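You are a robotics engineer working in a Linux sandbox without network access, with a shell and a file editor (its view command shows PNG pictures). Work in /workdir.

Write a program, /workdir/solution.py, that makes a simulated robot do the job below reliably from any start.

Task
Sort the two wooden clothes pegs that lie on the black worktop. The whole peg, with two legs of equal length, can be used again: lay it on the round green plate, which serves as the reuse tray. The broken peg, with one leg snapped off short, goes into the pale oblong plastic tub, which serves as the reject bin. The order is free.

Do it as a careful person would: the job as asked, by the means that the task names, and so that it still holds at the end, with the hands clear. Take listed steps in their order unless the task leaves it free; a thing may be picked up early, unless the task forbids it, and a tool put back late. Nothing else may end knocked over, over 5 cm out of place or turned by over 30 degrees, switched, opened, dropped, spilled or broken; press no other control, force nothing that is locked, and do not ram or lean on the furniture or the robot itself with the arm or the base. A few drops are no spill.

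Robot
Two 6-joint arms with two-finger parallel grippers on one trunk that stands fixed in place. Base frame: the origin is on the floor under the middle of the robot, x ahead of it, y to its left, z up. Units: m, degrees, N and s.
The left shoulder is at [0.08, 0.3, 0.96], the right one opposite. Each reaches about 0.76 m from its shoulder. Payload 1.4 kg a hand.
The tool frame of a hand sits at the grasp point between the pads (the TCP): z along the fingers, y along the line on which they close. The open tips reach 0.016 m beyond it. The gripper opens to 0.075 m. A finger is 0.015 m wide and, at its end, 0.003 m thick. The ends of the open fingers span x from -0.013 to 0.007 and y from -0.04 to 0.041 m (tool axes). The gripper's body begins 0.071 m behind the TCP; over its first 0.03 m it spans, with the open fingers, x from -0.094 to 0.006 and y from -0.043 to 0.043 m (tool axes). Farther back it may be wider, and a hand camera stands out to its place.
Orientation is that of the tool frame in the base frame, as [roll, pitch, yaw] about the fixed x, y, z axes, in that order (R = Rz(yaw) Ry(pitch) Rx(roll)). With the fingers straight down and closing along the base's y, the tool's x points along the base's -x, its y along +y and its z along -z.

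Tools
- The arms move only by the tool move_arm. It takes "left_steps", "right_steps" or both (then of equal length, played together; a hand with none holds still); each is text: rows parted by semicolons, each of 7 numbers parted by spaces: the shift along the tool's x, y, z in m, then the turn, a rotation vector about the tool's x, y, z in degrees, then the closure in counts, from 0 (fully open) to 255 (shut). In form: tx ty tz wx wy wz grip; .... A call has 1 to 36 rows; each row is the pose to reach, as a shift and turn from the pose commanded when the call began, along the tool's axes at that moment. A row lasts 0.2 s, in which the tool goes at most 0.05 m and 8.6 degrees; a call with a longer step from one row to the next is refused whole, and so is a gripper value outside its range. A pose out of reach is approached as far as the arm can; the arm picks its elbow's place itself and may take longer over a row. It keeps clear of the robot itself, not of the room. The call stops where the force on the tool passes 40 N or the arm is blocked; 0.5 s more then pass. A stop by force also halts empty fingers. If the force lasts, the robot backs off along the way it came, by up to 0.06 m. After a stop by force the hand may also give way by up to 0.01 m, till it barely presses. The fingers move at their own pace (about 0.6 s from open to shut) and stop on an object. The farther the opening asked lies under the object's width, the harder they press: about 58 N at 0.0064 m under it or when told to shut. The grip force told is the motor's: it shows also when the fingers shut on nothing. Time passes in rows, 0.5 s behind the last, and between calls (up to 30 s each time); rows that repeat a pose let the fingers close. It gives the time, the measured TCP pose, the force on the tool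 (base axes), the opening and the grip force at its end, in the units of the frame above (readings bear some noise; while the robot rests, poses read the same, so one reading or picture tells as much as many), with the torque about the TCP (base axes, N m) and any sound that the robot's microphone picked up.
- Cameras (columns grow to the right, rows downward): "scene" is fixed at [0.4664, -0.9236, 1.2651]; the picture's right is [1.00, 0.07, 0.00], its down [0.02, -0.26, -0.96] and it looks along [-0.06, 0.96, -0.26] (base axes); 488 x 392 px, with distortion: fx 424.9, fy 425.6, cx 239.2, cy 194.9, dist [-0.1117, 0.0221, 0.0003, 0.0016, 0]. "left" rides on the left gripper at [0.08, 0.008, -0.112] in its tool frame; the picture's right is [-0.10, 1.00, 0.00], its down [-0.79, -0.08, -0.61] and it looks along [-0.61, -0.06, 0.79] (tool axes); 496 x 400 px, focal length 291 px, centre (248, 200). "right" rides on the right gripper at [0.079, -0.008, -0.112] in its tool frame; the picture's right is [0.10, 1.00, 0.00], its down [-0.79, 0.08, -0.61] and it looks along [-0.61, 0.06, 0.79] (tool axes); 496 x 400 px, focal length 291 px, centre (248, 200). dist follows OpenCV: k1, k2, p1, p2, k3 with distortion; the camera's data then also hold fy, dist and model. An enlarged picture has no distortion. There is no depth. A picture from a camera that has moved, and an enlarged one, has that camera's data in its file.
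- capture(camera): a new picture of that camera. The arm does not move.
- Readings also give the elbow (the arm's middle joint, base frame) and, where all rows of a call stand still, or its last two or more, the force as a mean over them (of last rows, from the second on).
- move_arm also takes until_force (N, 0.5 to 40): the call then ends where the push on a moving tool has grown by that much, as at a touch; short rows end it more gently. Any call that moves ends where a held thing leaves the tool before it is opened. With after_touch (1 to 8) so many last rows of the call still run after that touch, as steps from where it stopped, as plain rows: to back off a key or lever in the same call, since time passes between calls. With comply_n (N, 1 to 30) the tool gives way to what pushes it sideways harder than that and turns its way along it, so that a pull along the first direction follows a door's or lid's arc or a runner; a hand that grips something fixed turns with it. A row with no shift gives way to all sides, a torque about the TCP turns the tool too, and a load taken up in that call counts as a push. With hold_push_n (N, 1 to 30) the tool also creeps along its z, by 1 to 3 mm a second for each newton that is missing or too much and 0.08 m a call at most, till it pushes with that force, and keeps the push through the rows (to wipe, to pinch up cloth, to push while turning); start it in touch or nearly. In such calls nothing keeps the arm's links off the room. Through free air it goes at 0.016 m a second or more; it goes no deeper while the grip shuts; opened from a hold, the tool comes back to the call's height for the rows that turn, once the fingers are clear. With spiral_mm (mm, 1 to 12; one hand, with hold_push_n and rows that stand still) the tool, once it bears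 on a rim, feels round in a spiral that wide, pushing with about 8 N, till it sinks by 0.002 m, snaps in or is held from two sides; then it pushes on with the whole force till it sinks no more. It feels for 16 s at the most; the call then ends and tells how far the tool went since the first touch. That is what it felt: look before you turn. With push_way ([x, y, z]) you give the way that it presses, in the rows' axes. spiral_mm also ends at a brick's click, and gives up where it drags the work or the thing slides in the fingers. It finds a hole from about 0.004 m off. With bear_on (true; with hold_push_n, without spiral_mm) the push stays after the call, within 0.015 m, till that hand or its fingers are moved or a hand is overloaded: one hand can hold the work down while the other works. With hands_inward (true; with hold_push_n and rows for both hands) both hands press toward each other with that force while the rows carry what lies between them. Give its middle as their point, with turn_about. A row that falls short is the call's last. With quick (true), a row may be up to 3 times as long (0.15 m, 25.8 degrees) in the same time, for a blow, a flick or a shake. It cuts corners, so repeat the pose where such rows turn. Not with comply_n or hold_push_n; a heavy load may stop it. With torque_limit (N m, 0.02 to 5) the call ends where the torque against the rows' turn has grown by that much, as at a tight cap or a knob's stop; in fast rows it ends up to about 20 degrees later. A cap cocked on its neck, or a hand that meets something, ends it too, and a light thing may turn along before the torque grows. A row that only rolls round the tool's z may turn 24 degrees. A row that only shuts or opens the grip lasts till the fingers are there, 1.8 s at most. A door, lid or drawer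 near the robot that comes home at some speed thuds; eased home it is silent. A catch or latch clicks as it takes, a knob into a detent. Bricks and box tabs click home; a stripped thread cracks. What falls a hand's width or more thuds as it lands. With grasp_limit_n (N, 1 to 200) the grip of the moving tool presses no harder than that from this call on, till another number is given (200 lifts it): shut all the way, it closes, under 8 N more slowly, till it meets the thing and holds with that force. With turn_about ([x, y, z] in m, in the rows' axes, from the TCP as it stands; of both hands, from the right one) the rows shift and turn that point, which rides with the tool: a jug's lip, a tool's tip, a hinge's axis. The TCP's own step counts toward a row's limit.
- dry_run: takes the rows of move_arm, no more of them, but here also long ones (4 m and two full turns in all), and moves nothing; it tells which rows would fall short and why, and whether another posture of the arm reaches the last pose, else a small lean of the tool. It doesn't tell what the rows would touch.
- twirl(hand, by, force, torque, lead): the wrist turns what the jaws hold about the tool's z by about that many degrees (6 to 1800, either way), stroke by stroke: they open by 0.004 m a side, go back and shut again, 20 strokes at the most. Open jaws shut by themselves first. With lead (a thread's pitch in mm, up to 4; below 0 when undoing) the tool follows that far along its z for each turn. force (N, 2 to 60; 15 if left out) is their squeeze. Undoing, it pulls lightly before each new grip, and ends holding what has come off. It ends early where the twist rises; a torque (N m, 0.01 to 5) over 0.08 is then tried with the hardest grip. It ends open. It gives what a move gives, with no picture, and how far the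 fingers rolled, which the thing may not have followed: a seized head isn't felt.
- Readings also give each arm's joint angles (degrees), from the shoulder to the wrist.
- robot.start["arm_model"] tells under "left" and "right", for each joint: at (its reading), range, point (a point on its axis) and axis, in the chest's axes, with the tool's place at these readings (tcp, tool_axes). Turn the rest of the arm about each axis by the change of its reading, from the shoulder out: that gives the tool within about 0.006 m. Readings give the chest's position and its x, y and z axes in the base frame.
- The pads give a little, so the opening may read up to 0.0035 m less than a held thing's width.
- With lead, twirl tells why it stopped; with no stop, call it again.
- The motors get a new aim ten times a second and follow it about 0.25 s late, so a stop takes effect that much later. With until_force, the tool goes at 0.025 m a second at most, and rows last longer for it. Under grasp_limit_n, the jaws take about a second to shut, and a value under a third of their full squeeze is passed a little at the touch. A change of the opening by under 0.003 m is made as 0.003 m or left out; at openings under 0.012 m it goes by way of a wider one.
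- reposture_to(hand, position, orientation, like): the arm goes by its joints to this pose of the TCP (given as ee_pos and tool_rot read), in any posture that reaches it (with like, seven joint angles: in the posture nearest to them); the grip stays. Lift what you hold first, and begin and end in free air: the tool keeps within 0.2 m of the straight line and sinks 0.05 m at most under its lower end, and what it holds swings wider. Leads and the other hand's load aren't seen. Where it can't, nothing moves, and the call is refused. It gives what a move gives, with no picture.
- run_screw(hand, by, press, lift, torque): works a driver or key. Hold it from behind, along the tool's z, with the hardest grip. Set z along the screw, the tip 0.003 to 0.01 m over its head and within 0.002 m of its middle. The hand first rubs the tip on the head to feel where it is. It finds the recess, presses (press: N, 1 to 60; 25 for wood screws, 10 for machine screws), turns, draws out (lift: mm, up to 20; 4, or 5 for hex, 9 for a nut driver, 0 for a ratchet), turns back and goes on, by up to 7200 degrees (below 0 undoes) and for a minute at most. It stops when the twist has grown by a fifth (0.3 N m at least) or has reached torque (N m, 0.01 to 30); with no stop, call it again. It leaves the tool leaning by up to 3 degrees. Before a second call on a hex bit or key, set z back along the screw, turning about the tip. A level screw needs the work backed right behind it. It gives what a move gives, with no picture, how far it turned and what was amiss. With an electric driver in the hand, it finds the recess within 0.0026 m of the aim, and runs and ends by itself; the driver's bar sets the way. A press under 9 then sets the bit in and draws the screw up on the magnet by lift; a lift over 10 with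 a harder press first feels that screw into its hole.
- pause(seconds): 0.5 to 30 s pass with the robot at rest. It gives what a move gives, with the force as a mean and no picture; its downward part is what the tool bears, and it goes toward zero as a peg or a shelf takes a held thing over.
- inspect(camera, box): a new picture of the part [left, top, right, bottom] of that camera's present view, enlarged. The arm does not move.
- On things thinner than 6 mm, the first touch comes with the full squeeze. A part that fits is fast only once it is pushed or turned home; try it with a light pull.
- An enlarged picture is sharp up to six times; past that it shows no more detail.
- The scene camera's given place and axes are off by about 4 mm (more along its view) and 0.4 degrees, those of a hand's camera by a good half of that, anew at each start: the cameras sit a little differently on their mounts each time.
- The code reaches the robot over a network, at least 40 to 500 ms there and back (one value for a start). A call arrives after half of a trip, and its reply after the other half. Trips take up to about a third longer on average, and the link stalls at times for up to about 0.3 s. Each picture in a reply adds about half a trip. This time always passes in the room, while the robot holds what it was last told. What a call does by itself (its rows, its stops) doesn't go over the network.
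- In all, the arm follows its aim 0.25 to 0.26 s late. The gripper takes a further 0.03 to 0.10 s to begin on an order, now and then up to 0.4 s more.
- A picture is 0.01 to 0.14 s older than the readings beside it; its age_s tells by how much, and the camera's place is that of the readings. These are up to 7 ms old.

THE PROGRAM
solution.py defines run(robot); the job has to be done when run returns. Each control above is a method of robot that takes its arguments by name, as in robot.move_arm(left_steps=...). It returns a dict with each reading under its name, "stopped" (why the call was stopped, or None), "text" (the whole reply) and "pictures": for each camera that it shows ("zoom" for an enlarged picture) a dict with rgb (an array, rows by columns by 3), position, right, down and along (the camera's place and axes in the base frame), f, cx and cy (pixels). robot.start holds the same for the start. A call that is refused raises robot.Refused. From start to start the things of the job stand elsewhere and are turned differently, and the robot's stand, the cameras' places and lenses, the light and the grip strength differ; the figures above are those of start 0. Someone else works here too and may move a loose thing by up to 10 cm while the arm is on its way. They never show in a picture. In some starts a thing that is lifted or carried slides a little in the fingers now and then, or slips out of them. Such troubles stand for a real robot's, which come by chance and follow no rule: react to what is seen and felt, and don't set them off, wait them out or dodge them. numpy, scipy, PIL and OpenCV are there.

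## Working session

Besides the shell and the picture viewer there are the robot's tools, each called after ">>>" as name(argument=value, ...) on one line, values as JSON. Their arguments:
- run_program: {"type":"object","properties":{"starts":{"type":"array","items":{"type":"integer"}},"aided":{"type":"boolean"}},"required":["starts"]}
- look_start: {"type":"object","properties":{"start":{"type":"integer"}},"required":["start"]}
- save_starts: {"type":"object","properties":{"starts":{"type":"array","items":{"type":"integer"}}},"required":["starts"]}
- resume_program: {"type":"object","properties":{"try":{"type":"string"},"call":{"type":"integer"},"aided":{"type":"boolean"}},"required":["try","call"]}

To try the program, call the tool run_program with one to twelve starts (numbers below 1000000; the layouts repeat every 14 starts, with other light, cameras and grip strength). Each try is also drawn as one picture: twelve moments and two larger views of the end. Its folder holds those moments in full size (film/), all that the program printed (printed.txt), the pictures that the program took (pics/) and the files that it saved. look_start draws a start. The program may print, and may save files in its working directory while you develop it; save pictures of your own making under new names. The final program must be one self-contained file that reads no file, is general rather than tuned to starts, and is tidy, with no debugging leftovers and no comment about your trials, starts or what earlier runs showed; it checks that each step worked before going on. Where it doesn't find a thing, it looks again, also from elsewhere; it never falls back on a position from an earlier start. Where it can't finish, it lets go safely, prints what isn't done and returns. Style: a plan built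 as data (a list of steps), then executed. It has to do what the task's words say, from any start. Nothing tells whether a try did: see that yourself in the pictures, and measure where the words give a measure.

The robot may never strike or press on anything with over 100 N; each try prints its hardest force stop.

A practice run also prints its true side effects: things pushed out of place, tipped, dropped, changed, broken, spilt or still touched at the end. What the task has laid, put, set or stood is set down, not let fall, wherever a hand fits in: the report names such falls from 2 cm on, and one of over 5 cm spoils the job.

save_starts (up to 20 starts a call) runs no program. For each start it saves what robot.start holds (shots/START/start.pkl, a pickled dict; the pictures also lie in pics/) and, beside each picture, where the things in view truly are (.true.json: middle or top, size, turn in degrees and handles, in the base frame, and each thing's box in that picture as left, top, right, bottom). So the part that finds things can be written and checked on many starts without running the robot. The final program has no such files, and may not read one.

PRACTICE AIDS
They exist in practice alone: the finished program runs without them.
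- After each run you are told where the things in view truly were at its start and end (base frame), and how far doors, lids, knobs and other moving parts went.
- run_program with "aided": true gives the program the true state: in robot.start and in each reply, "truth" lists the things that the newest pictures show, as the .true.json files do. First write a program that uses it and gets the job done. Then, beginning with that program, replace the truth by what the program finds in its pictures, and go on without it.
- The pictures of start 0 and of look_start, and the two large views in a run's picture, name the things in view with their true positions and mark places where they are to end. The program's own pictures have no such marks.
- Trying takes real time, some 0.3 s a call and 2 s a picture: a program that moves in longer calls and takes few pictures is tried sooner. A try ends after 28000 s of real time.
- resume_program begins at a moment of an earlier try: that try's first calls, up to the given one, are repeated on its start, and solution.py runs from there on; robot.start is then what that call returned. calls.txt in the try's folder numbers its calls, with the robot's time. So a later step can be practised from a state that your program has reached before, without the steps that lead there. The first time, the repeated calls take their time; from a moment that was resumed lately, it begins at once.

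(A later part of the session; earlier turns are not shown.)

```bash
cd /workdir && ls -la . parts dev runs && cat parts/1_geometry.py
```

```text
.:
total 88
drwxr-xr-x  8 agent agent  4096 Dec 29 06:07 .
drwxr-xr-x 22 root  root   4096 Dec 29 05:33 ..
drwxr-xr-x  2 agent agent  4096 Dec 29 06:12 dev
drwxr-xr-x  2 agent agent  4096 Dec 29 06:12 parts
drwxr-xr-x  2 agent agent  4096 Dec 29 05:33 pics
drwxr-xr-x 11 agent agent  4096 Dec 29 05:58 runs
drwxr-xr-x 22 agent agent  4096 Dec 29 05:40 shots
-rw-r--r--  1 agent agent 54586 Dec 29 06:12 solution.py
drwxr-xr-x  3 agent agent  4096 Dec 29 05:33 start0

dev:
total 65832
drwxr-xr-x 2 agent agent     4096 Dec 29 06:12 .
drwxr-xr-x 8 agent agent     4096 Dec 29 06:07 ..
-rw-r--r-- 1 agent agent      103 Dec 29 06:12 build.sh
-rw-r--r-- 1 agent agent     1255 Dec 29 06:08 cols.py
-rw-r--r-- 1 agent agent     1257 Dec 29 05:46 ex1.py
-rw-r--r-- 1 agent agent     2120 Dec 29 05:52 ex2.py
-rw-r--r-- 1 agent agent     1122 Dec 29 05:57 ex3.py
-rw-r--r-- 1 agent agent     2039 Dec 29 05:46 explore_head.py
-rw-r--r-- 1 agent agent     5436 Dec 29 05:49 gt.py
-rw-r--r-- 1 agent agent 37244329 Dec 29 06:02 gt2.pkl
-rw-r--r-- 1 agent agent     2697 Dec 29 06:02 gt2.py
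-rw-r--r-- 1 agent agent     1002 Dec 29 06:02 gt3.py
-rw-r--r-- 1 agent agent     1710 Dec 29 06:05 gt4.py
-rw-r--r-- 1 agent agent 21429118 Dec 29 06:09 ims.pkl
-rw-r--r-- 1 agent agent     1718 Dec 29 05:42 kin.py
-rw-r--r-- 1 agent agent     1916 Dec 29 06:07 offline.py
-rw-r--r-- 1 agent agent     1786 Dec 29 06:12 plantest.py
-rw-r--r-- 1 agent agent     1261 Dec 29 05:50 rect.py
-rw-r--r-- 1 agent agent  2587911 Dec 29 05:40 scenes0.png
-rw-r--r-- 1 agent agent  2777350 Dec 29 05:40 scenes1.png
-rw-r--r-- 1 agent agent      632 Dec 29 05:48 sheet.py
-rw-r--r-- 1 agent agent  3286939 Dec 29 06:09 v.png
-rw-r--r-- 1 agent agent     2215 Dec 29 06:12 wrapper.py

parts:
total 68
drwxr-xr-x 2 agent agent  4096 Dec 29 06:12 .
drwxr-xr-x 8 agent agent  4096 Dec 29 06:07 ..
-rw-r--r-- 1 agent agent  8298 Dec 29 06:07 1_geometry.py
-rw-r--r-- 1 agent agent 20086 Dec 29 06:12 2_vision.py
-rw-r--r-- 1 agent agent 13570 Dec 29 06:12 3_motion.py
-rw-r--r-- 1 agent agent 10417 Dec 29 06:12 4_job.py

runs:
total 44
drwxr-xr-x 11 agent agent 4096 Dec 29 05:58 .
drwxr-xr-x  8 agent agent 4096 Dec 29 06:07 ..
drwxr-xr-x  4 agent agent 4096 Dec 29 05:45 002_start7
drwxr-xr-x  4 agent agent 4096 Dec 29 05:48 003_start0
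drwxr-xr-x  4 agent agent 4096 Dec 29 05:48 003_start1
drwxr-xr-x  4 agent agent 4096 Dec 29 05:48 003_start7
drwxr-xr-x  4 agent agent 4096 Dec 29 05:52 004_start5
drwxr-xr-x  4 agent agent 4096 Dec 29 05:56 005_start5
drwxr-xr-x  4 agent agent 4096 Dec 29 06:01 006_start12
drwxr-xr-x  4 agent agent 4096 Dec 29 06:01 006_start7
drwxr-xr-x  4 agent agent 4096 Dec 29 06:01 006_start8
"""Sort two clothes pegs: the whole one onto the green plate, the broken one into the tub.

The hand cameras find the things by fitting their outlines. The same fits correct the
arms' readings, so the estimates sharpen as a hand comes closer. Heights are felt: the
joints are soft, so a hand that has touched down stops following its command.
"""
from dataclasses import dataclass

import cv2
import numpy as np
from scipy.linalg import block_diag
from scipy.ndimage import map_coordinates
from scipy.spatial.transform import Rotation

SIDES = {"left": 1, "right": -1}
UP = np.array([0.0, 0.0, 1.0])
WORKTOP = 0.91
WORK_AREA = np.array([[0.27, -0.72], [0.82, 0.68]])
FULL_OPENING = 0.075
FINGERTIP = np.array([-0.003, 0.0, 0.016])  # middle of the fingers' ends, tool frame


# ---------------------------------------------------------------- shapes

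def turn(vector):
    return Rotation.from_rotvec(vector).as_matrix()


def wrap(angle, period):
    return (angle + period / 2) % period - period / 2


def placed(points, pose, rest=0.0):
    """Points of a thing that stands at pose (x, y, yaw), `rest` above the worktop."""
    return points @ turn(pose[2] * UP).T + [pose[0], pose[1], WORKTOP + rest]


def spaced(corners, count):
    """Points along the line through the corners, `count` to each stretch."""
    corners = np.asarray(corners, float)
    return np.vstack([np.linspace(a, b, count) for a, b in zip(corners, corners[1:])])


@dataclass(frozen=True)
class Vessel:
    """An open dish with a rounded oblong rim, whose wall slopes in to a flat floor."""
    length: float
    width: float
    corner: float
    height: float
    inset: float
    floor: float

    def ring(self, inset, height):
        angles = ((np.arange(4)[:, None] + np.linspace(0, 1, 17)) * np.pi / 2).ravel()
        signs = np.repeat([[1, 1], [-1, 1], [-1, -1], [1, -1]], 17, axis=0)
        centres = signs * (np.array([self.length, self.width]) / 2 - self.corner)
        arcs = (self.corner - inset) * np.c_[np.cos(angles), np.sin(angles)]
        return np.c_[centres + arcs, np.full(len(angles), height)]

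    def parts(self):
        return [np.vstack([self.ring(0, self.height), self.ring(self.inset, 0.001)])]

    def beyond_rim(self, pose, points):
        """How far points lie outside the rim, seen from above; below zero inside it."""
        local = (points[..., :2] - pose[:2]) @ turn(pose[2] * UP)[:2, :2]
        past = np.abs(local) - np.array([self.length, self.width]) / 2 + self.corner
        return (np.linalg.norm(np.maximum(past, 0), axis=-1)
                + np.minimum(past.max(axis=-1), 0) - self.corner)

    def gap(self, pose, points):
        """Distance from points to the wall."""
        from_rim = np.stack([self.beyond_rim(pose, points),
                             points[..., 2] - WORKTOP - self.height], axis=-1)
        wall = np.array([-self.inset, self.floor - self.height])
        share = np.clip(from_rim @ wall / (wall @ wall), 0, 1)
        return np.linalg.norm(from_rim - share[..., None] * wall, axis=-1)


VESSELS = {"plate": Vessel(0.19, 0.19, 0.095, 0.021, 0.046, 0.005),
           "tub": Vessel(0.125, 0.10, 0.015, 0.06, 0.007, 0.004)}

PEG_LENGTH, PEG_WIDTH, PEG_HEIGHT = 0.072, 0.013, 0.009
PEGS = ("first peg", "second peg")


def slab(outline_mm, side=1):
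    outline = np.array(outline_mm) * [0.001, 0.001 * side]
    return np.vstack([np.c_[outline, np.full(len(outline), z)] for z in (0, PEG_HEIGHT)])


FULL_LEG = [(-36, 0.4), (-36, 6), (36, 7), (36, 4.7), (5, 0.4)]
SNAPPED_LEG = [(-30, 0.5), (-30, 6.5), (12, 7), (10, 0.5)]
PLAIN_PEG = [slab([(-36, -6), (-36, 6), (36, 6), (36, -6)])]
PEG_SHAPES = [("whole", [slab(FULL_LEG), slab(FULL_LEG, -1)]),
              ("broken", [slab(FULL_LEG), slab(SNAPPED_LEG, -1)]),
              ("broken", [slab(FULL_LEG, -1), slab(SNAPPED_LEG)])]


def hand_parts(opening):
    """Points on each finger and on the gripper's body, in the tool frame."""
    front = [(0.003, 0.003, 0.016), (0.004, 0.007, -0.01), (0.007, 0.024, -0.066)]
    back = [(-0.011, 0.003, 0.016), (-0.045, 0.013, -0.033), (-0.094, 0.024, -0.066)]
    outer = np.vstack([spaced(front, 8), spaced(back, 8)])
    finger = np.vstack([outer, outer * [1, 0, 1]]) + [0, opening / 2, 0]
    rim = [(0.008, -0.055), (0.008, 0.055), (-0.094, 0.055), (-0.094, -0.055), (0.008, -0.055)]
    body = np.vstack([spaced([(x, y, z) for x, y in rim], 12) for z in (-0.068, -0.105)])
    return [finger, finger * [1, -1, 1], body]


CAMERA_BODY = np.vstack([spaced([(0, 0, -0.105), (0.06, 0, -0.105)], 8),
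                         [(x, y, z) for x in (0.06, 0.08, 0.1) for y in (-0.025, 0, 0.025)
                          for z in (-0.098, -0.135)]])


# ---------------------------------------------------------------- kinematics

class Chain:
    """An arm's kinematics, for many postures at once.

    `fault` holds what the readings miss: six joint offsets and a shift of the base.
    """

    def __init__(self, start, side):
        model = start["arm_model"][side]
        chest, chest_axes = np.array(start["chest position"]), np.array(start["chest axes"])
        self.real = np.linalg.norm(model["axis"], axis=1) > 0.5
        axes = np.array(model["axis"])[self.real] @ chest_axes
        self.axes = axes / np.linalg.norm(axes, axis=1, keepdims=True)
        self.points = np.array(model["point"])[self.real] @ chest_axes + chest
        self.at = np.radians(model["at"])[self.real]
        self.tcp = np.array(model["tcp"]) @ chest_axes + chest
        self.tool = Rotation.from_matrix((np.array(model["tool_axes"]) @ chest_axes).T).as_matrix()
        low, high = np.array(model["range"])[self.real].T
        self.low = np.radians(low + [3, 3, 25, 2.5, 8, 4])  # the elbow never straightens fully
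        self.high = np.radians(high - [3, 3, 8, 2.5, 8, 4])

    def forward(self, joints, fault=np.zeros(9), point=FINGERTIP):
        """Place of a point of the tool, the tool's axes and the Jacobian."""
        angles = np.asarray(joints) - self.at + fault[:6]
        frame = np.broadcast_to(np.eye(3), angles.shape[:-1] + (3, 3))
        shift = np.zeros(angles.shape[:-1] + (3,)) + fault[6:]
        axes, pivots = [], []
        for index, (axis, pivot) in enumerate(zip(self.axes, self.points)):
            axes.append(frame @ axis)
            pivots.append(frame @ pivot + shift)
            frame = frame @ turn(angles[..., index, None] * axis)
            shift = pivots[-1] - frame @ pivot
        place = frame @ (self.tcp + self.tool @ point) + shift
        columns = [np.concatenate([np.cross(axis, place - pivot), axis], axis=-1)
                   for axis, pivot in zip(axes, pivots)]
        return place, frame @ self.tool, np.stack(columns, axis=-1)

    def inverse(self, places, frames, seeds, fault):
        """Postures that put the fingertips at places, turned as nearly as can be to frames."""
        joints = np.clip(np.broadcast_to(seeds, (len(frames), 6)), self.low, self.high)
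        weight = np.array([1, 1, 1, 0.012, 0.012, 0.012])
        for step in range(40):
            place, frame, jacobian = self.forward(joints, fault)
            twist = Rotation.from_matrix(frames @ frame.transpose(0, 2, 1)).as_rotvec()
            error = (np.c_[places - place, twist] * weight)[..., None]
            jacobian = jacobian * weight[:, None]
            free = np.ones_like(joints)
            for _ in range(2):
                used = jacobian * free[:, None, :]
                normal = used.transpose(0, 2, 1) @ used + (1e-3 if step < 5 else 3e-5) * np.eye(6)
                change = np.linalg.solve(normal, used.transpose(0, 2, 1) @ error)[..., 0]
                free *= ~((joints <= self.low) & (change < 0) | (joints >= self.high) & (change > 0))
            change /= np.maximum(np.abs(change).max(axis=1, keepdims=True) / 0.3, 1)
            joints = np.clip(joints + change, self.low, self.high)
            if np.abs(change).max() < 5e-4:
                break
        return joints


def attitude(heading, pitch):
    """Tool axes: the camera faces along `heading`, the fingers lean that way by `pitch`."""
    heading, pitch = np.asarray(heading, float)[..., None], np.asarray(pitch, float)[..., None]
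    return turn(heading * UP) @ turn(pitch * [0, -1, 0]) @ np.diag([-1.0, 1.0, -1.0])
```

```bash
cd /workdir && cat parts/2_vision.py
```

```text
# ---------------------------------------------------------------- vision

# Mixes of red, green and blue in which each kind of thing stands out from its surroundings.
CHANNELS = {"plate": (-0.2, 1.2, 0.0), "tub": (0.0, 0.0, 1.0), "peg": (1.0, 0.3, -0.3)}


class View:
    """A picture with its camera's best known place.

    A `twist` (shift, then turn about `pivot`) is what that place may still be off by.
    """

    def __init__(self, picture, pivot, shift=np.zeros(3), frame=np.eye(3)):
        self.origin = frame @ picture["position"] + shift
        self.axes = frame @ np.c_[picture["right"], picture["down"], picture["along"]]
        self.focal = picture["f"]
        self.centre = np.array([picture["cx"], picture["cy"]]) - 0.5
        self.pivot = pivot
        self.rgb = cv2.GaussianBlur(picture["rgb"].astype(np.float32), (0, 0), 0.7)
        self.light = self.rgb.mean(axis=2)
        self.dark = np.percentile(self.light, 25)  # about the worktop's shade
        self.clear = np.zeros(self.light.shape, np.uint8)
        self.clear[2:-2, 2:-2] = 1
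        self.channels = {kind: np.sqrt(np.maximum(self.rgb @ np.float32(mix), 0) + 10)
                         for kind, mix in CHANNELS.items()}

    def camera(self, twist):
        frame = turn(twist[3:])
        return self.pivot + frame @ (self.origin - self.pivot) + twist[:3], frame @ self.axes

    def project(self, points, twist=np.zeros(6)):
        origin, axes = self.camera(twist)
        local = (points - origin) @ axes
        return local[..., :2] / np.maximum(local[..., 2:], 0.02) * self.focal + self.centre

    def depth(self, points):
        return (points - self.origin) @ self.axes[:, 2]

    def hit(self, pixels, height, twist):
        """Where the rays through pixels come down to a height."""
        origin, axes = self.camera(twist)
        rays = np.c_[(pixels - self.centre) / self.focal, np.ones(len(pixels))] @ axes.T
        return origin + rays * ((height - origin[2]) / np.minimum(rays[:, 2:], -1e-3))

    def silhouette(self, parts, twist=np.zeros(6)):
        mask = np.zeros(self.clear.shape, np.uint8)
        for part in parts:
            hull = cv2.convexHull(np.int32(self.project(part, twist) * 16))
            cv2.fillConvexPoly(mask, hull, 1, shift=4)
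        return mask

    def hide(self, parts):
        """Leave out the pixels that the robot's own hand covers."""
        self.clear[cv2.dilate(self.silhouette(parts), np.ones((15, 15), np.uint8)) > 0] = 0

    def shows(self, pixels):
        return sample(self.clear, pixels, order=0) > 0


def sample(image, pixels, order=1):
    return map_coordinates(image, [pixels[..., 1], pixels[..., 0]], order=order)


@dataclass
class Fit:
    """A shape laid over a picture. `state` is the camera's twist, then x, y and yaw."""
    parts: list
    state: np.ndarray
    rest: float = 0.0
    rows: np.ndarray = None  # weighted equations: rows @ state = values
    values: np.ndarray = None
    visible: float = 0.0  # share of the outline that is in view
    agreeing: float = 0.0  # share of that which lies on an edge of the picture
    strain: float = 0.0  # how unlikely the camera's twist is
    match: float = 0.0  # correlation of silhouette and picture
    broken: float = 0.0  # for a peg: evidence that one leg is short

    @property
    def pose(self):
        return self.state[6:]

    def solids(self):
        return [placed(part, self.pose, self.rest) for part in self.parts]


def outline(view, fit):
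    """Points on the silhouette's edge, and its outward normals in the picture."""
    rims = []
    for solid in fit.solids():
        pixels = view.project(solid, fit.state[:6])
        order = cv2.convexHull(np.float32(pixels), returnPoints=False).ravel()
        sides = np.roll(pixels[order], -1, axis=0) - pixels[order]
        lengths = np.linalg.norm(sides, axis=1) + 1e-9
        rims.append((solid[order], pixels[order], sides[:, ::-1] * [1, -1] / lengths[:, None], lengths))
    points, normals = [], []
    for corners, _, outward, lengths in rims:
        ends = np.cumsum(lengths)
        along = (np.arange(90) + 0.5) * ends[-1] / 90
        side = np.searchsorted(ends, along)
        share = ((ends[side] - along) / lengths[side])[:, None]
        share = share / view.depth(corners[side])[:, None] / (
            share / view.depth(corners[side])[:, None]
            + (1 - share) / view.depth(np.roll(corners, -1, axis=0)[side])[:, None])
        spots = share * corners[side] + (1 - share) * np.roll(corners, -1, axis=0)[side]
        beyond = view.project(spots, fit.state[:6]) + 2.5 * outward[side]
        free = np.ones(len(spots), bool)
        for _, pixels, facing, _ in rims:
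            free &= (beyond @ facing.T - np.sum(pixels * facing, axis=1)).max(axis=1) > 0
        points.append(spots[free])
        normals.append(outward[side][free])
    return np.vstack(points), np.vstack(normals)


def refine(view, fit, image, prior, reaches):
    """Move the shape and the camera till the outline lies on bright-to-dark edges of image."""
    mean, stiffness = prior
    state = fit.state.copy()
    for reach in reaches:
        fit = Fit(fit.parts, state, fit.rest)
        if view.depth(np.vstack(fit.solids())).min() < 0.03:
            return fit
        points, normals = outline(view, fit)
        pixels = view.project(points, state[:6])
        steps = np.linspace(-reach, reach, int(min(10 * reach, 2 * reach + 40)) + 1)
        lines = pixels[:, None] + steps[:, None] * normals[:, None]
        drop = sample(image, lines - 0.8 * normals[:, None]) - sample(image, lines + 0.8 * normals[:, None])
        drop *= view.shows(lines + 2 * normals[:, None]) & view.shows(lines - 2 * normals[:, None])
        best = np.argmax(drop * (1 - 0.4 * (steps / reach) ** 2), axis=1)
        misses = steps[best]
        visible = view.shows(pixels + 2 * normals) & view.shows(pixels - 2 * normals)
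        found = visible & (drop[np.arange(len(best)), best] > 0.35)
        if found.sum() < 15:
            return fit

        origin, axes = view.camera(state[:6])
        local = (points - origin) @ axes
        pull = np.c_[normals, -np.sum(normals * local[:, :2], axis=1) / local[:, 2]]
        pull = view.focal / local[:, 2:] * pull @ axes.T
        rows = np.c_[-pull, -np.cross(points - view.pivot - state[:3], pull), pull[:, :2],
                     np.cross(points - np.r_[state[6:8], 0], pull)[:, 2]]
        noise = max(0.7, 0.0005 * view.focal / local[:, 2].mean())
        change = np.zeros(9)
        for _ in range(4):
            left = misses - rows @ change
            weights = found / (1 + (left / max(noise, reach / 3)) ** 2) * 15 / len(points) / noise ** 2
            normal = (rows.T * weights) @ rows + block_diag(stiffness, np.diag([400, 400, 20]))
            change = np.linalg.solve(normal, (rows.T * weights) @ misses
                                     + np.r_[stiffness @ (mean - state[:6]), 0, 0, 0])
        values = np.sqrt(weights) * (misses + rows @ state)
        state = state + change
        agreeing = found & (np.abs(misses - rows @ change) < 1.6 * noise)
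        fit = Fit(fit.parts, state, fit.rest, np.sqrt(weights)[:, None] * rows, values, visible.mean(),
                  agreeing.sum() / visible.sum(), (state[:6] - mean) @ stiffness @ (state[:6] - mean))
    return fit


def inside_and_around(view, fit):
    inside = view.silhouette(fit.solids(), fit.state[:6])
    hull = view.silhouette([np.vstack(fit.solids())], fit.state[:6])
    size = 2 * int(2 + 0.06 * np.sqrt(hull.sum())) + 1
    around = cv2.dilate(hull, np.ones((size, size), np.uint8))
    return (inside & view.clear) > 0, (around & view.clear & ~inside) > 0


def measure_match(view, fit, kind):
    inside, around = inside_and_around(view, fit)
    if inside.sum() > 20 and around.sum() > 20:
        both = inside | around
        shades = view.channels[kind][both]
        shades = np.minimum(shades, np.percentile(view.channels[kind][inside], 30))
        fit.match = np.nan_to_num(np.corrcoef(inside[both], shades + 1e-6 * inside[both])[0, 1])
    return fit


def has_colour(view, fit, kind):
    inside, around = inside_and_around(view, fit)
    if inside.sum() < 20 or around.sum() < 20:
        return False
    red, green, blue = view.rgb[inside].T + 1
    if kind == "plate":
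        return np.mean((green > 1.12 * red) & (green > 1.08 * blue)) > 0.4
    if kind == "tub":
        top, low = view.rgb[inside].max(axis=1), view.rgb[inside].min(axis=1)
        return np.mean((low > 0.7 * top) & (low > 55)) > 0.55
    wooden = (red > 0.95 * green) & (green > 0.66 * red) & (green > 1.05 * blue)
    return np.mean(wooden | (green > 235)) > 0.6 and np.percentile(red, 75) > min(3.2 * view.dark, 200)


def patches(view, kind, parts, twist):
    """Patches of the kind's colour and about its size, each with its pose on the worktop."""
    red, green, blue = view.rgb.transpose(2, 0, 1)
    if kind == "plate":
        masks = [(green - np.maximum(red, blue) > share * green) & (green > 55) for share in (0.08, 0.16)]
    elif kind == "tub":
        pale = view.rgb.min(axis=2) > 0.68 * view.rgb.max(axis=2)
        masks = [pale & (view.light > level) for level in (65, 85, 110, 140, 170)]
    else:
        warm = (red > 0.95 * green) & (green > 0.66 * red) & (green > 70)
        masks = [warm & (green > share * blue) for share in (1.1, 1.25)]
        masks += [warm & (view.light > level) for level in (110, 190)]
    height = WORKTOP + parts[0][:, 2].max() * (1 if kind == "plate" else 0.5)
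    seen = []
    for mask in masks:
        mask = np.uint8(mask) & view.clear
        if kind != "peg":
            mask = cv2.morphologyEx(mask, cv2.MORPH_OPEN, np.ones((3, 3), np.uint8))
        for contour in cv2.findContours(mask, cv2.RETR_EXTERNAL if kind != "peg" else cv2.RETR_LIST,
                                        cv2.CHAIN_APPROX_NONE)[0]:
            hull = cv2.convexHull(contour)
            moments = cv2.moments(hull)
            area = moments["m00"]
            if area < 40:
                continue
            middle = np.array([[moments["m10"], moments["m01"]]]) / area
            place = view.hit(middle, height, twist)[0, :2]
            if np.any(place < WORK_AREA[0] - 0.06) or np.any(place > WORK_AREA[1] + 0.12):
                continue
            if any(np.linalg.norm(middle - other) < 0.06 * np.sqrt(area) + 1 and abs(area / size - 1) < 0.25
                   for other, size in seen):
                continue
            ground = view.hit(contour[:, 0], height, twist)[:, :2]
            long_way = np.linalg.eigh(np.cov(ground.T))[1][:, 1]
            pose = np.r_[place, np.arctan2(long_way[1], long_way[0])]
            expected = cv2.contourArea(cv2.convexHull(np.float32(view.project(placed(parts[0], pose), twist))))
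            if 0.3 < area / expected < 2.0:
                seen.append((middle, area))
                patch = cv2.fillConvexPoly(np.zeros(mask.shape, np.float32), hull, 8.0)
                yield pose, cv2.GaussianBlur(patch, (0, 0), 1.0), np.sqrt(expected)


def find_vessel(view, kind, prior, expected):
    """The best fit of the plate or the tub in a view, or None."""
    parts, image = VESSELS[kind].parts(), view.channels[kind]
    starts = []
    if expected is not None:
        starts.append(refine(view, Fit(parts, np.r_[prior[0], expected]), image, prior, (14, 9)))
        starts.append(Fit(parts, np.r_[prior[0], expected]))
    for pose, patch, size in patches(view, kind, parts, prior[0]):
        for yaw in np.arange(0, np.pi, np.pi / 4) if kind == "tub" else [0.0]:
            fit = Fit(parts, np.r_[prior[0], pose[:2], yaw])
            fit = refine(view, fit, patch, prior, size * np.array([0.4, 0.25, 0.15, 0.08]))
            if fit.agreeing > 0.15:
                starts.append(fit)
    fits = [refine(view, fit, image, prior, (6, 4, 3, 3)) for fit in starts]
    fits = [measure_match(view, fit, kind) for fit in fits
            if fit.visible > 0.15 and fit.agreeing > 0.5 and fit.strain < 30]

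    def convincing(fit):
        if expected is not None and np.linalg.norm(fit.pose[:2] - expected[:2]) < 0.01:
            return fit.match > 0.4
        return fit.visible > 0.35 and fit.agreeing > 0.6 and fit.match > 0.7

    fits = [fit for fit in fits if convincing(fit) and has_colour(view, fit, kind)]
    return max(fits, key=lambda fit: fit.agreeing * np.sqrt(fit.visible), default=None)


def tell_peg(view, rough, prior):
    """Lay the whole and the broken shape over a peg, each way round, and keep the best."""
    best = {}
    for name, parts in PEG_SHAPES:
        for flip in (0, np.pi):
            fit = Fit(parts, rough.state + np.r_[np.zeros(8), flip], rough.rest)
            fit = measure_match(view, refine(view, fit, view.channels["peg"], prior, (4, 3, 2.5)), "peg")
            if name not in best or fit.match > best[name].match:
                best[name] = fit
    fit = max(best.values(), key=lambda fit: fit.match)
    sharpness = view.focal / view.depth(np.vstack(fit.solids())).mean() / 1000
    fit.broken = (best["broken"].match - best["whole"].match) * sharpness ** 2
    return fit


def find_pegs(view, prior, rest_at):
    """Fits of all pegs in a view, the best first. `rest_at` tells how high a peg lies."""
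    fits = []
    for pose, patch, size in patches(view, "peg", PLAIN_PEG, prior[0]):
        rough = Fit(PLAIN_PEG, np.r_[prior[0], pose], rest_at(pose))
        rough = refine(view, rough, patch, prior, size * np.array([0.6, 0.3, 0.15]))
        if rough.agreeing > 0.25 and rough.visible > 0.5 and rough.strain < 40 and has_colour(view, rough, "peg"):
            fits.append(tell_peg(view, rough, prior))
    kept = []
    for fit in sorted(fits, key=lambda fit: -fit.match):
        if (fit.visible > 0.7 and fit.agreeing > 0.45 and fit.match > 0.72 and fit.strain < 30
                and has_colour(view, fit, "peg")
                and all(np.linalg.norm(fit.pose[:2] - other.pose[:2]) > 0.04 for other in kept)):
            kept.append(fit)
    return kept


# ---------------------------------------------------------------- what is known

class World:
    """A Kalman filter over the arms' faults and the poses of the things."""

    JOINT_FAULT = np.radians([0.8, 1.2, 1.0, 2.6, 1.7, 3.5])
    WOBBLE = np.r_[np.full(3, 0.0018), np.radians(np.full(3, 0.4))]  # anew in each picture
    UNKNOWN = np.array([0.3, 0.3, 3.0])

    def __init__(self, chains):
        sizes = {**dict.fromkeys(SIDES, 9), "wobble": 6, **dict.fromkeys([*VESSELS, *PEGS], 3)}
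        ends = np.cumsum(list(sizes.values()))
        self.slot = {name: slice(end - size, end) for (name, size), end in zip(sizes.items(), ends)}
        self.mean = np.zeros(ends[-1])
        self.spread = np.zeros((ends[-1], ends[-1]))
        self.known = set()
        self.broken = dict.fromkeys(PEGS, 0.0)  # evidence, summed over all views
        self.likeness = dict.fromkeys(PEGS, 0.0)  # best match with a peg's shape
        for side, chain in chains.items():
            # The fingertips are off by only millimetres, whatever the joints' offsets.
            cause = np.diag(np.r_[self.JOINT_FAULT, np.full(3, 0.007)])
            cause[6:, :6] = -chain.forward(chain.at)[2][:3] * self.JOINT_FAULT
            self.spread[self.slot[side], self.slot[side]] = cause @ cause.T

    def __getitem__(self, name):
        return self.mean[self.slot[name]].copy()

    def reset(self, name, mean, deviation):
        slot = self.slot[name]
        self.mean[slot] = mean
        self.spread[slot, :] = self.spread[:, slot] = 0
        self.spread[slot, slot] = np.diag(np.square(deviation))

    def holder(self, pose):
        """The vessel that a peg at this pose lies in, or None."""
        return next((name for name, vessel in VESSELS.items()
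                     if name in self.known and vessel.beyond_rim(self[name], pose) < 0), None)

    def rest_at(self, pose):
        """Height over the worktop of what a peg at this pose lies on."""
        name = self.holder(pose)
        if name is None:
            return 0.0
        vessel = VESSELS[name]
        return np.interp(vessel.beyond_rim(self[name], pose), [-vessel.inset, 0], [vessel.floor, 0.02])

    def peg(self, sort):
        """The name of the whole or of the broken peg."""
        return (max if sort == "broken" else min)(PEGS, key=self.broken.get)

    def observe(self, view, side, jacobian, held=None):
        """Take in a view from a hand's camera; returns the fits of the things in it."""
        self.reset("wobble", 0, self.WOBBLE)
        to_twist = np.zeros((6, len(self.mean)))
        to_twist[:, self.slot[side]] = np.c_[jacobian, np.eye(6, 3)]
        to_twist[:, self.slot["wobble"]] = np.eye(6)
        zero = to_twist @ self.mean

        def prior():
            return to_twist @ self.mean - zero, np.linalg.inv(to_twist @ self.spread @ to_twist.T)

        seen = {}
        for name in VESSELS:
            fit = find_vessel(view, name, prior(), self[name] if name in self.known else None)
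            if fit:
                seen[name] = fit
                self.absorb(name, fit, to_twist, zero)
        for fit in find_pegs(view, prior(), self.rest_at):
            name = self.which_peg(fit, [name for name in PEGS if name not in seen and name != held])
            if name:
                seen[name] = fit
                self.broken[name] += fit.broken
                self.likeness[name] = max(self.likeness[name], fit.match)
                self.absorb(name, fit, to_twist, zero)
        return seen

    def forget(self, name):
        self.known.discard(name)
        if name in PEGS:
            self.likeness[name] = 0.0

    def which_peg(self, fit, names):
        """Which of the named pegs a fit shows: a near one, a missing one or a doubtful one."""
        def distance(name):
            return np.linalg.norm(self[name][:2] - fit.pose[:2])

        near = [name for name in names if distance(name) < 0.04
                or distance(name) < 0.16 and fit.match > self.likeness[name] - 0.12]
        if near:
            return min(near, key=distance)
        weakest = min(names, key=self.likeness.get, default=None)
        if weakest and fit.match > self.likeness[weakest] + 0.05:
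            self.forget(weakest)
            self.broken[weakest] = 0.0
            return weakest
        return None

    def absorb(self, name, fit, to_twist, zero):
        """Add a fit. A thing that is not where it was has been moved, and is placed afresh."""
        slot = self.slot[name]
        to_state = np.vstack([to_twist, np.eye(len(self.mean))[slot]])
        basis, rows = np.linalg.qr(fit.rows)
        values = basis.T @ fit.values + rows[:, :6] @ zero
        rows = rows @ to_state
        self.mean[slot][2] = fit.pose[2] + wrap(self[name][2] - fit.pose[2], np.pi) * (name != "plate")
        self.spread[slot, slot] += np.diag([0.001, 0.001, 0.01]) ** 2
        for afresh in (name not in self.known, True):
            if afresh:
                self.reset(name, fit.pose, self.UNKNOWN)
            surprise = values - rows @ self.mean
            expected = rows @ self.spread @ rows.T + np.eye(len(rows))
            if afresh or surprise @ np.linalg.solve(expected, surprise) < fit.strain + 20:
                break
        gain = np.linalg.solve(expected, rows @ self.spread).T
        self.mean += gain @ surprise
        self.spread -= gain @ rows @ self.spread
        self.spread = (self.spread + self.spread.T) / 2
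        self.known.add(name)


def hand_view(picture, chain, joints, fault, opening, load=None):
    """A hand camera's view, corrected for the arm's fault, and the arm's Jacobian there."""
    read_tip, read_frame, _ = chain.forward(joints)
    tip, frame, jacobian = chain.forward(joints, fault)
    correction = frame @ read_frame.T
    view = View(picture, tip, tip - correction @ read_tip, correction)
    parts = hand_parts(opening) + ([] if load is None else [load])
    view.hide([(part - FINGERTIP) @ frame.T + tip for part in parts])
    return view, jacobian
```

```bash
cd /workdir && cat parts/3_motion.py
```

```text
# ---------------------------------------------------------------- motion

GRASP_OPENINGS = (0.04, 0.028)
RELEASE_OPENING = 0.027
GRIP_FORCE = 35
HELD_OPENING = (0.005, 0.02)


class Setback(Exception):
    """A step did not work out."""


@dataclass
class Approach:
    """A way down onto a surface: the posture above it and the posture that touches it."""
    above: np.ndarray
    down: np.ndarray
    opening: float
    cost: float


def squared_excess(value, scale):
    return (np.maximum(value, 0) / scale) ** 2


class Arm:
    """One arm. Places are those of the fingertips, corrected by what the cameras have shown."""

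    def __init__(self, robot, side, chain, world):
        self.robot, self.side, self.chain, self.world = robot, side, chain, world
        self.note(robot.start)
        self.aim = self.joints  # the posture that is commanded
        self.grip = self.opening  # the opening that is commanded
        self.held = None  # name of the peg in the fingers
        self.load = None  # points on that peg, in the tool frame

    def note(self, reply):
        self.joints = np.radians(reply[f"{self.side}_joint angles"])[self.chain.real]
        self.opening = reply[f"{self.side}_opening"]

    def pose(self, postures=None):
        return self.chain.forward(self.joints if postures is None else postures, self.world[self.side])[:2]

    def solve(self, places, frames, seeds):
        return self.chain.inverse(places, frames, seeds, self.world[self.side])

    def bearing(self, place):
        """The heading from the shoulder to a place."""
        return np.arctan2(*(place[:2] - self.chain.points[0, :2])[::-1])

    def posture(self, place, heading, pitch):
        return self.solve(place, attitude([heading], [pitch]), self.chain.at)[0]

    def points(self, postures, tool_points):
        tips, frames = self.pose(postures)
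        return (tool_points - FINGERTIP) @ frames.transpose(0, 2, 1) + tips[:, None]

    def clearance(self, postures, opening, load=None, ignore=()):
        """The least gap from the hand to a vessel's wall, or from its body to the worktop."""
        *fingers, body = hand_parts(opening)
        bulk = self.points(postures, np.vstack([body, CAMERA_BODY]))
        slim = self.points(postures, np.vstack(fingers + ([] if load is None else [load])))
        gaps = [bulk[..., 2].min(axis=1) - WORKTOP]
        for name, vessel in VESSELS.items():
            if name in self.world.known:
                gaps.append(vessel.gap(self.world[name], bulk).min(axis=1))
                if name not in ignore:
                    gaps.append(vessel.gap(self.world[name], slim).min(axis=1))
        return np.min(gaps, axis=0)

    def look(self):
        picture = self.robot.capture(camera=self.side)["pictures"][self.side]
        view, jacobian = hand_view(picture, self.chain, self.joints, self.world[self.side],
                                   self.opening, self.load)
        return self.world.observe(view, self.side, jacobian, self.held)

    # ---- running paths

    def send(self, postures, **options):
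        start, start_frame, _ = self.chain.forward(self.aim, point=np.zeros(3))
        places, frames, _ = self.chain.forward(postures, point=np.zeros(3))
        steps = np.c_[(places - start) @ start_frame,
                      Rotation.from_matrix(start_frame.T @ frames).as_rotvec(degrees=True)]
        counts = int(np.clip(round(255 * (1 - self.grip / FULL_OPENING)), 0, 255))
        rows = "; ".join(" ".join(f"{value:.5f}" for value in step) + f" {counts}" for step in steps)
        reply = self.robot.move_arm(**{f"{self.side}_steps": rows}, **options)
        self.note(reply)
        trouble = reply["stopped"] or ("out of reach" in reply["text"] and "a pose was out of reach")
        self.aim = self.joints if trouble else postures[-1]
        if self.held:
            self.world.reset(self.held, np.r_[self.pose()[0][:2], 0], World.UNKNOWN)
            if self.opening < HELD_OPENING[0] or "left the" in str(trouble):
                self.held = self.load = None
                raise Setback("the peg slipped out of the fingers")
        if trouble:
            raise Setback(f"the {self.side} arm stopped: {trouble}")

    def follow(self, path, pace=1.0):
        """Run through postures, easing in and out."""
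        path = np.vstack([self.aim, path])
        places, frames, _ = self.chain.forward(path, point=np.zeros(3))
        turns = Rotation.from_matrix(frames[1:] @ frames[:-1].transpose(0, 2, 1)).magnitude()
        rows = np.max([np.linalg.norm(np.diff(places, axis=0), axis=1) / 0.04, turns / np.radians(7),
                       np.abs(np.diff(path, axis=0)).max(axis=1) / np.radians(10)], axis=0) / pace
        clock = np.r_[0, np.cumsum(rows + 1e-9)]
        share = np.linspace(0, 1, int(1.5 * clock[-1]) + 3)[1:]
        times = clock[-1] * np.r_[share ** 2 * (3 - 2 * share), 1]
        postures = np.column_stack([np.interp(times, clock, joint) for joint in path.T])
        for chunk in np.array_split(postures, (len(postures) + 35) // 36):
            self.send(chunk)

    def set_grip(self, opening, **options):
        self.grip = opening
        self.send(np.tile(self.aim, (3, 1)), **options)

    def route(self, goal, corners, progress):
        """Postures that take the fingertips through corners while the hand turns toward goal."""
        seeds = self.aim + spaced(np.c_[progress], 8) * (goal - self.aim)
        return self.solve(spaced(corners, 8), self.pose(seeds)[1], seeds)

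    def slide(self, goal, shift=np.zeros(3), pace=0.5):
        """Go straight to the fingertips' place in the goal posture, plus shift."""
        self.follow(self.route(goal, [self.pose(self.aim)[0], self.pose(goal)[0] + shift], [0, 1]), pace)

    def travel(self, goal):
        """Go to a posture by the lowest way that clears the plate and the tub."""
        (start, end), _ = self.pose(np.array([self.aim, goal]))
        opening = max(self.grip, self.opening)
        wanted = min(0.018, self.clearance(np.array([self.aim, goal]), opening, self.load).min() - 0.002)
        tried = []
        for rise, ramp in [(0, 0.45), (0, 0.2), (0, 0), (0.025, 0.2), (0.025, 0), (0.05, 0), (0.08, 0)]:
            progress = np.array([0, ramp, 1 - ramp, 1])
            corners = start + progress[:, None] * (end - start)
            corners[1:3, 2] = max(start[2], end[2]) + rise
            path = self.route(goal, corners, progress)
            tried.append((self.clearance(path, opening, self.load).min(), path))
            if tried[-1][0] >= wanted:
                break
        self.follow(max(tried, key=lambda option: option[0])[1], 0.6 if self.held else 1.0)

    def lower(self, approach, height):
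        """Come down to `height` over the touching posture in short moves, making up for the
        arm's lag. Returns the sideways shift that does so."""
        start, end = self.pose(self.aim)[0], self.pose(approach.down)[0] + height * UP
        count = int(np.linalg.norm(end - start) / 0.025) + 1
        shift = np.zeros(3)
        for posture in [self.aim + (approach.down - self.aim) * step / count for step in range(1, count + 1)]:
            start = start + (end - start) / count
            count -= 1
            self.slide(posture, start + shift - self.pose(posture)[0])
            lag = start - self.pose()[0]
            if lag[2] < -0.016:
                raise Setback("something is in the way under the hand")
            shift[:2] = np.clip(shift[:2] + 0.7 * lag[:2], -0.01, 0.01)
        return shift

    def touch(self, approach, shift):
        """Sink in small steps till the hand stops following. Returns how high it has stopped."""
        surface = self.pose(approach.down)[0][2]
        for depth in (0.006, 0.011, 0.016, 0.021, 0.026):
            before = self.pose()[0][2]
            self.slide(approach.down, shift - depth * UP, pace=0.25)
            if before - self.pose()[0][2] < 0.0015:
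                self.slide(approach.down, shift - (depth - 0.004) * UP)
                return self.pose()[0][2] - surface
        raise Setback("no surface was felt")

    # ---- choosing postures

    def plan_grasp(self, peg, vessel):
        """The best way onto a peg, or None. The hand leans as it will have to at the vessel,
        so that the peg is level when it is laid down."""
        pose, goal = self.world[peg], np.r_[self.world[vessel][:2], WORKTOP + 0.005]
        holder = self.world.holder(pose)
        place = np.r_[pose[:2], WORKTOP + self.world.rest_at(pose)]
        at_vessel = self.pose(self.posture(goal, self.bearing(goal), np.radians(10)))[1]
        lean = min(np.arccos(-at_vessel[2, 2]) + np.radians(3), np.radians(32))

        flip, skew, pitch = (grid.ravel() for grid in np.meshgrid(
            [0, np.pi], np.radians([0, 10, -10, 22, -22, 35, -35]), np.radians([-8, 0, 8, 15, 22, 30, 38])))
        down = self.solve(place, attitude(pose[2] + flip + skew, pitch),
                          self.posture(place, self.bearing(place), lean))
        tips, frames = self.pose(down)
        rise = 0.085 * UP if holder == "tub" else 0.02 * UP - 0.03 * frames[:, :, 2]
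        above = self.solve(place + rise, frames, down)
        closing = frames[:, :, 1]
        roll = np.abs(np.arcsin(closing[:, 2]))
        skew = np.abs(wrap(np.arctan2(closing[:, 1], closing[:, 0]) - pose[2] + np.pi / 2, np.pi))
        pitch = np.arctan2(-frames[:, 2, 0], -frames[:, 2, 2])
        swing = np.abs(wrap(np.arctan2(-closing[:, 0], closing[:, 1]) - self.bearing(place), 2 * np.pi))
        cost = ((np.degrees(roll) / 4) ** 2 + (np.degrees(skew) / 12) ** 2
                + (np.degrees(pitch - lean) / 14) ** 2 + (np.degrees(swing) / 70) ** 2
                + self.effort(above, down, place + rise, place))
        cost[(roll > np.radians(22)) | (skew > np.radians(45))] = np.inf
        options = []
        for extra, opening in enumerate(GRASP_OPENINGS):
            gap = np.min([self.clearance(above + share * (down - above), opening, ignore=[holder] * (holder == "plate"))
                          for share in (0, 0.5, 1)], axis=0)
            tight = squared_excess(PEG_WIDTH + 0.025 * np.tan(skew) + 0.014 - opening, 0.003)
            total = np.where(gap > 0.003, cost + 2 * extra + tight + squared_excess(0.018 - gap, 0.004), np.inf)
            best = np.argmin(total)
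            options.append(Approach(above[best], down[best], opening, total[best]))
        best = min(options, key=lambda option: option.cost)
        return best if np.isfinite(best.cost) else None

    def plan_laying(self, name, load):
        """The best way to lay a peg, held as `load`, in the middle of a vessel, or None."""
        vessel = VESSELS[name]
        middle = np.r_[self.world[name][:2], WORKTOP + vessel.floor]
        bearing = self.bearing(middle)
        swing, pitch, short = (grid.ravel() for grid in np.meshgrid(
            np.radians(np.arange(-70, 71, 10)), np.radians(np.arange(0, 49, 8)),
            [0, 0.008 if name == "tub" else 0.02]))
        centres = middle - short[:, None] * [np.cos(bearing), np.sin(bearing), 0]
        frames = attitude(bearing + swing, pitch)
        down = self.posture(middle, bearing, np.radians(20))
        lowest = np.vstack([load, FINGERTIP + [0.004, 0, 0]]) - FINGERTIP
        for _ in range(2):
            places = centres - frames @ (load.mean(axis=0) - FINGERTIP)
            places[:, 2] = middle[2] - (frames[:, 2] @ lowest.T).min(axis=1)
            down = self.solve(places, frames, down)
            frames = self.pose(down)[1]
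        raised = places + (vessel.height - vessel.floor + 0.022) * UP
        above = self.solve(raised, frames, down)
        fall = self.points(down, load)[..., 2].mean(axis=1) - middle[2] - PEG_HEIGHT / 2
        gap = np.min([self.clearance(above + share * (down - above), RELEASE_OPENING, load, [name] * (name == "plate"))
                      for share in (0, 0.35, 0.7, 1)], axis=0)
        cost = ((fall / 0.004) ** 2 + squared_excess(0.02 - gap, 0.004) + (np.degrees(swing) / 40) ** 2
                + (np.degrees(np.arcsin(frames[:, 2, 1])) / 10) ** 2 + 1.5 * (short > 0)
                + self.effort(above, down, raised, places))
        cost[(gap < 0.003) | (fall > 0.03)] = np.inf
        best = np.argmin(cost)
        return Approach(above[best], down[best], RELEASE_OPENING, cost[best]) if np.isfinite(cost[best]) else None

    def effort(self, above, down, above_places, down_places):
        """The cost of having to turn the hand on the way down; infinite if out of reach."""
        (high, high_frames), (low, low_frames) = self.pose(above), self.pose(down)
        miss = np.maximum(np.linalg.norm(high - above_places, axis=1), np.linalg.norm(low - down_places, axis=1))
        turned = Rotation.from_matrix(high_frames @ low_frames.transpose(0, 2, 1)).magnitude()
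        return np.where(miss < 0.004, (np.degrees(turned) / 12) ** 2, np.inf)

    def peg_in_fingers(self, posture, pose=None):
        """Points on a peg that is taken in this posture, in the tool frame."""
        tip, frame = self.pose(posture)
        along = np.cross(frame[:, 1], UP)
        along /= np.linalg.norm(along)
        offset = 0.0 if pose is None else np.clip((pose[:2] - tip[:2]) @ along[:2], -0.02, 0.02)
        return np.array([FINGERTIP + (along * (offset + length) + UP * height) @ frame + [0, width, 0]
                         for length in np.linspace(-0.5, 0.5, 9) * PEG_LENGTH
                         for width in (-PEG_WIDTH / 2, PEG_WIDTH / 2) for height in (0, PEG_HEIGHT)])
```

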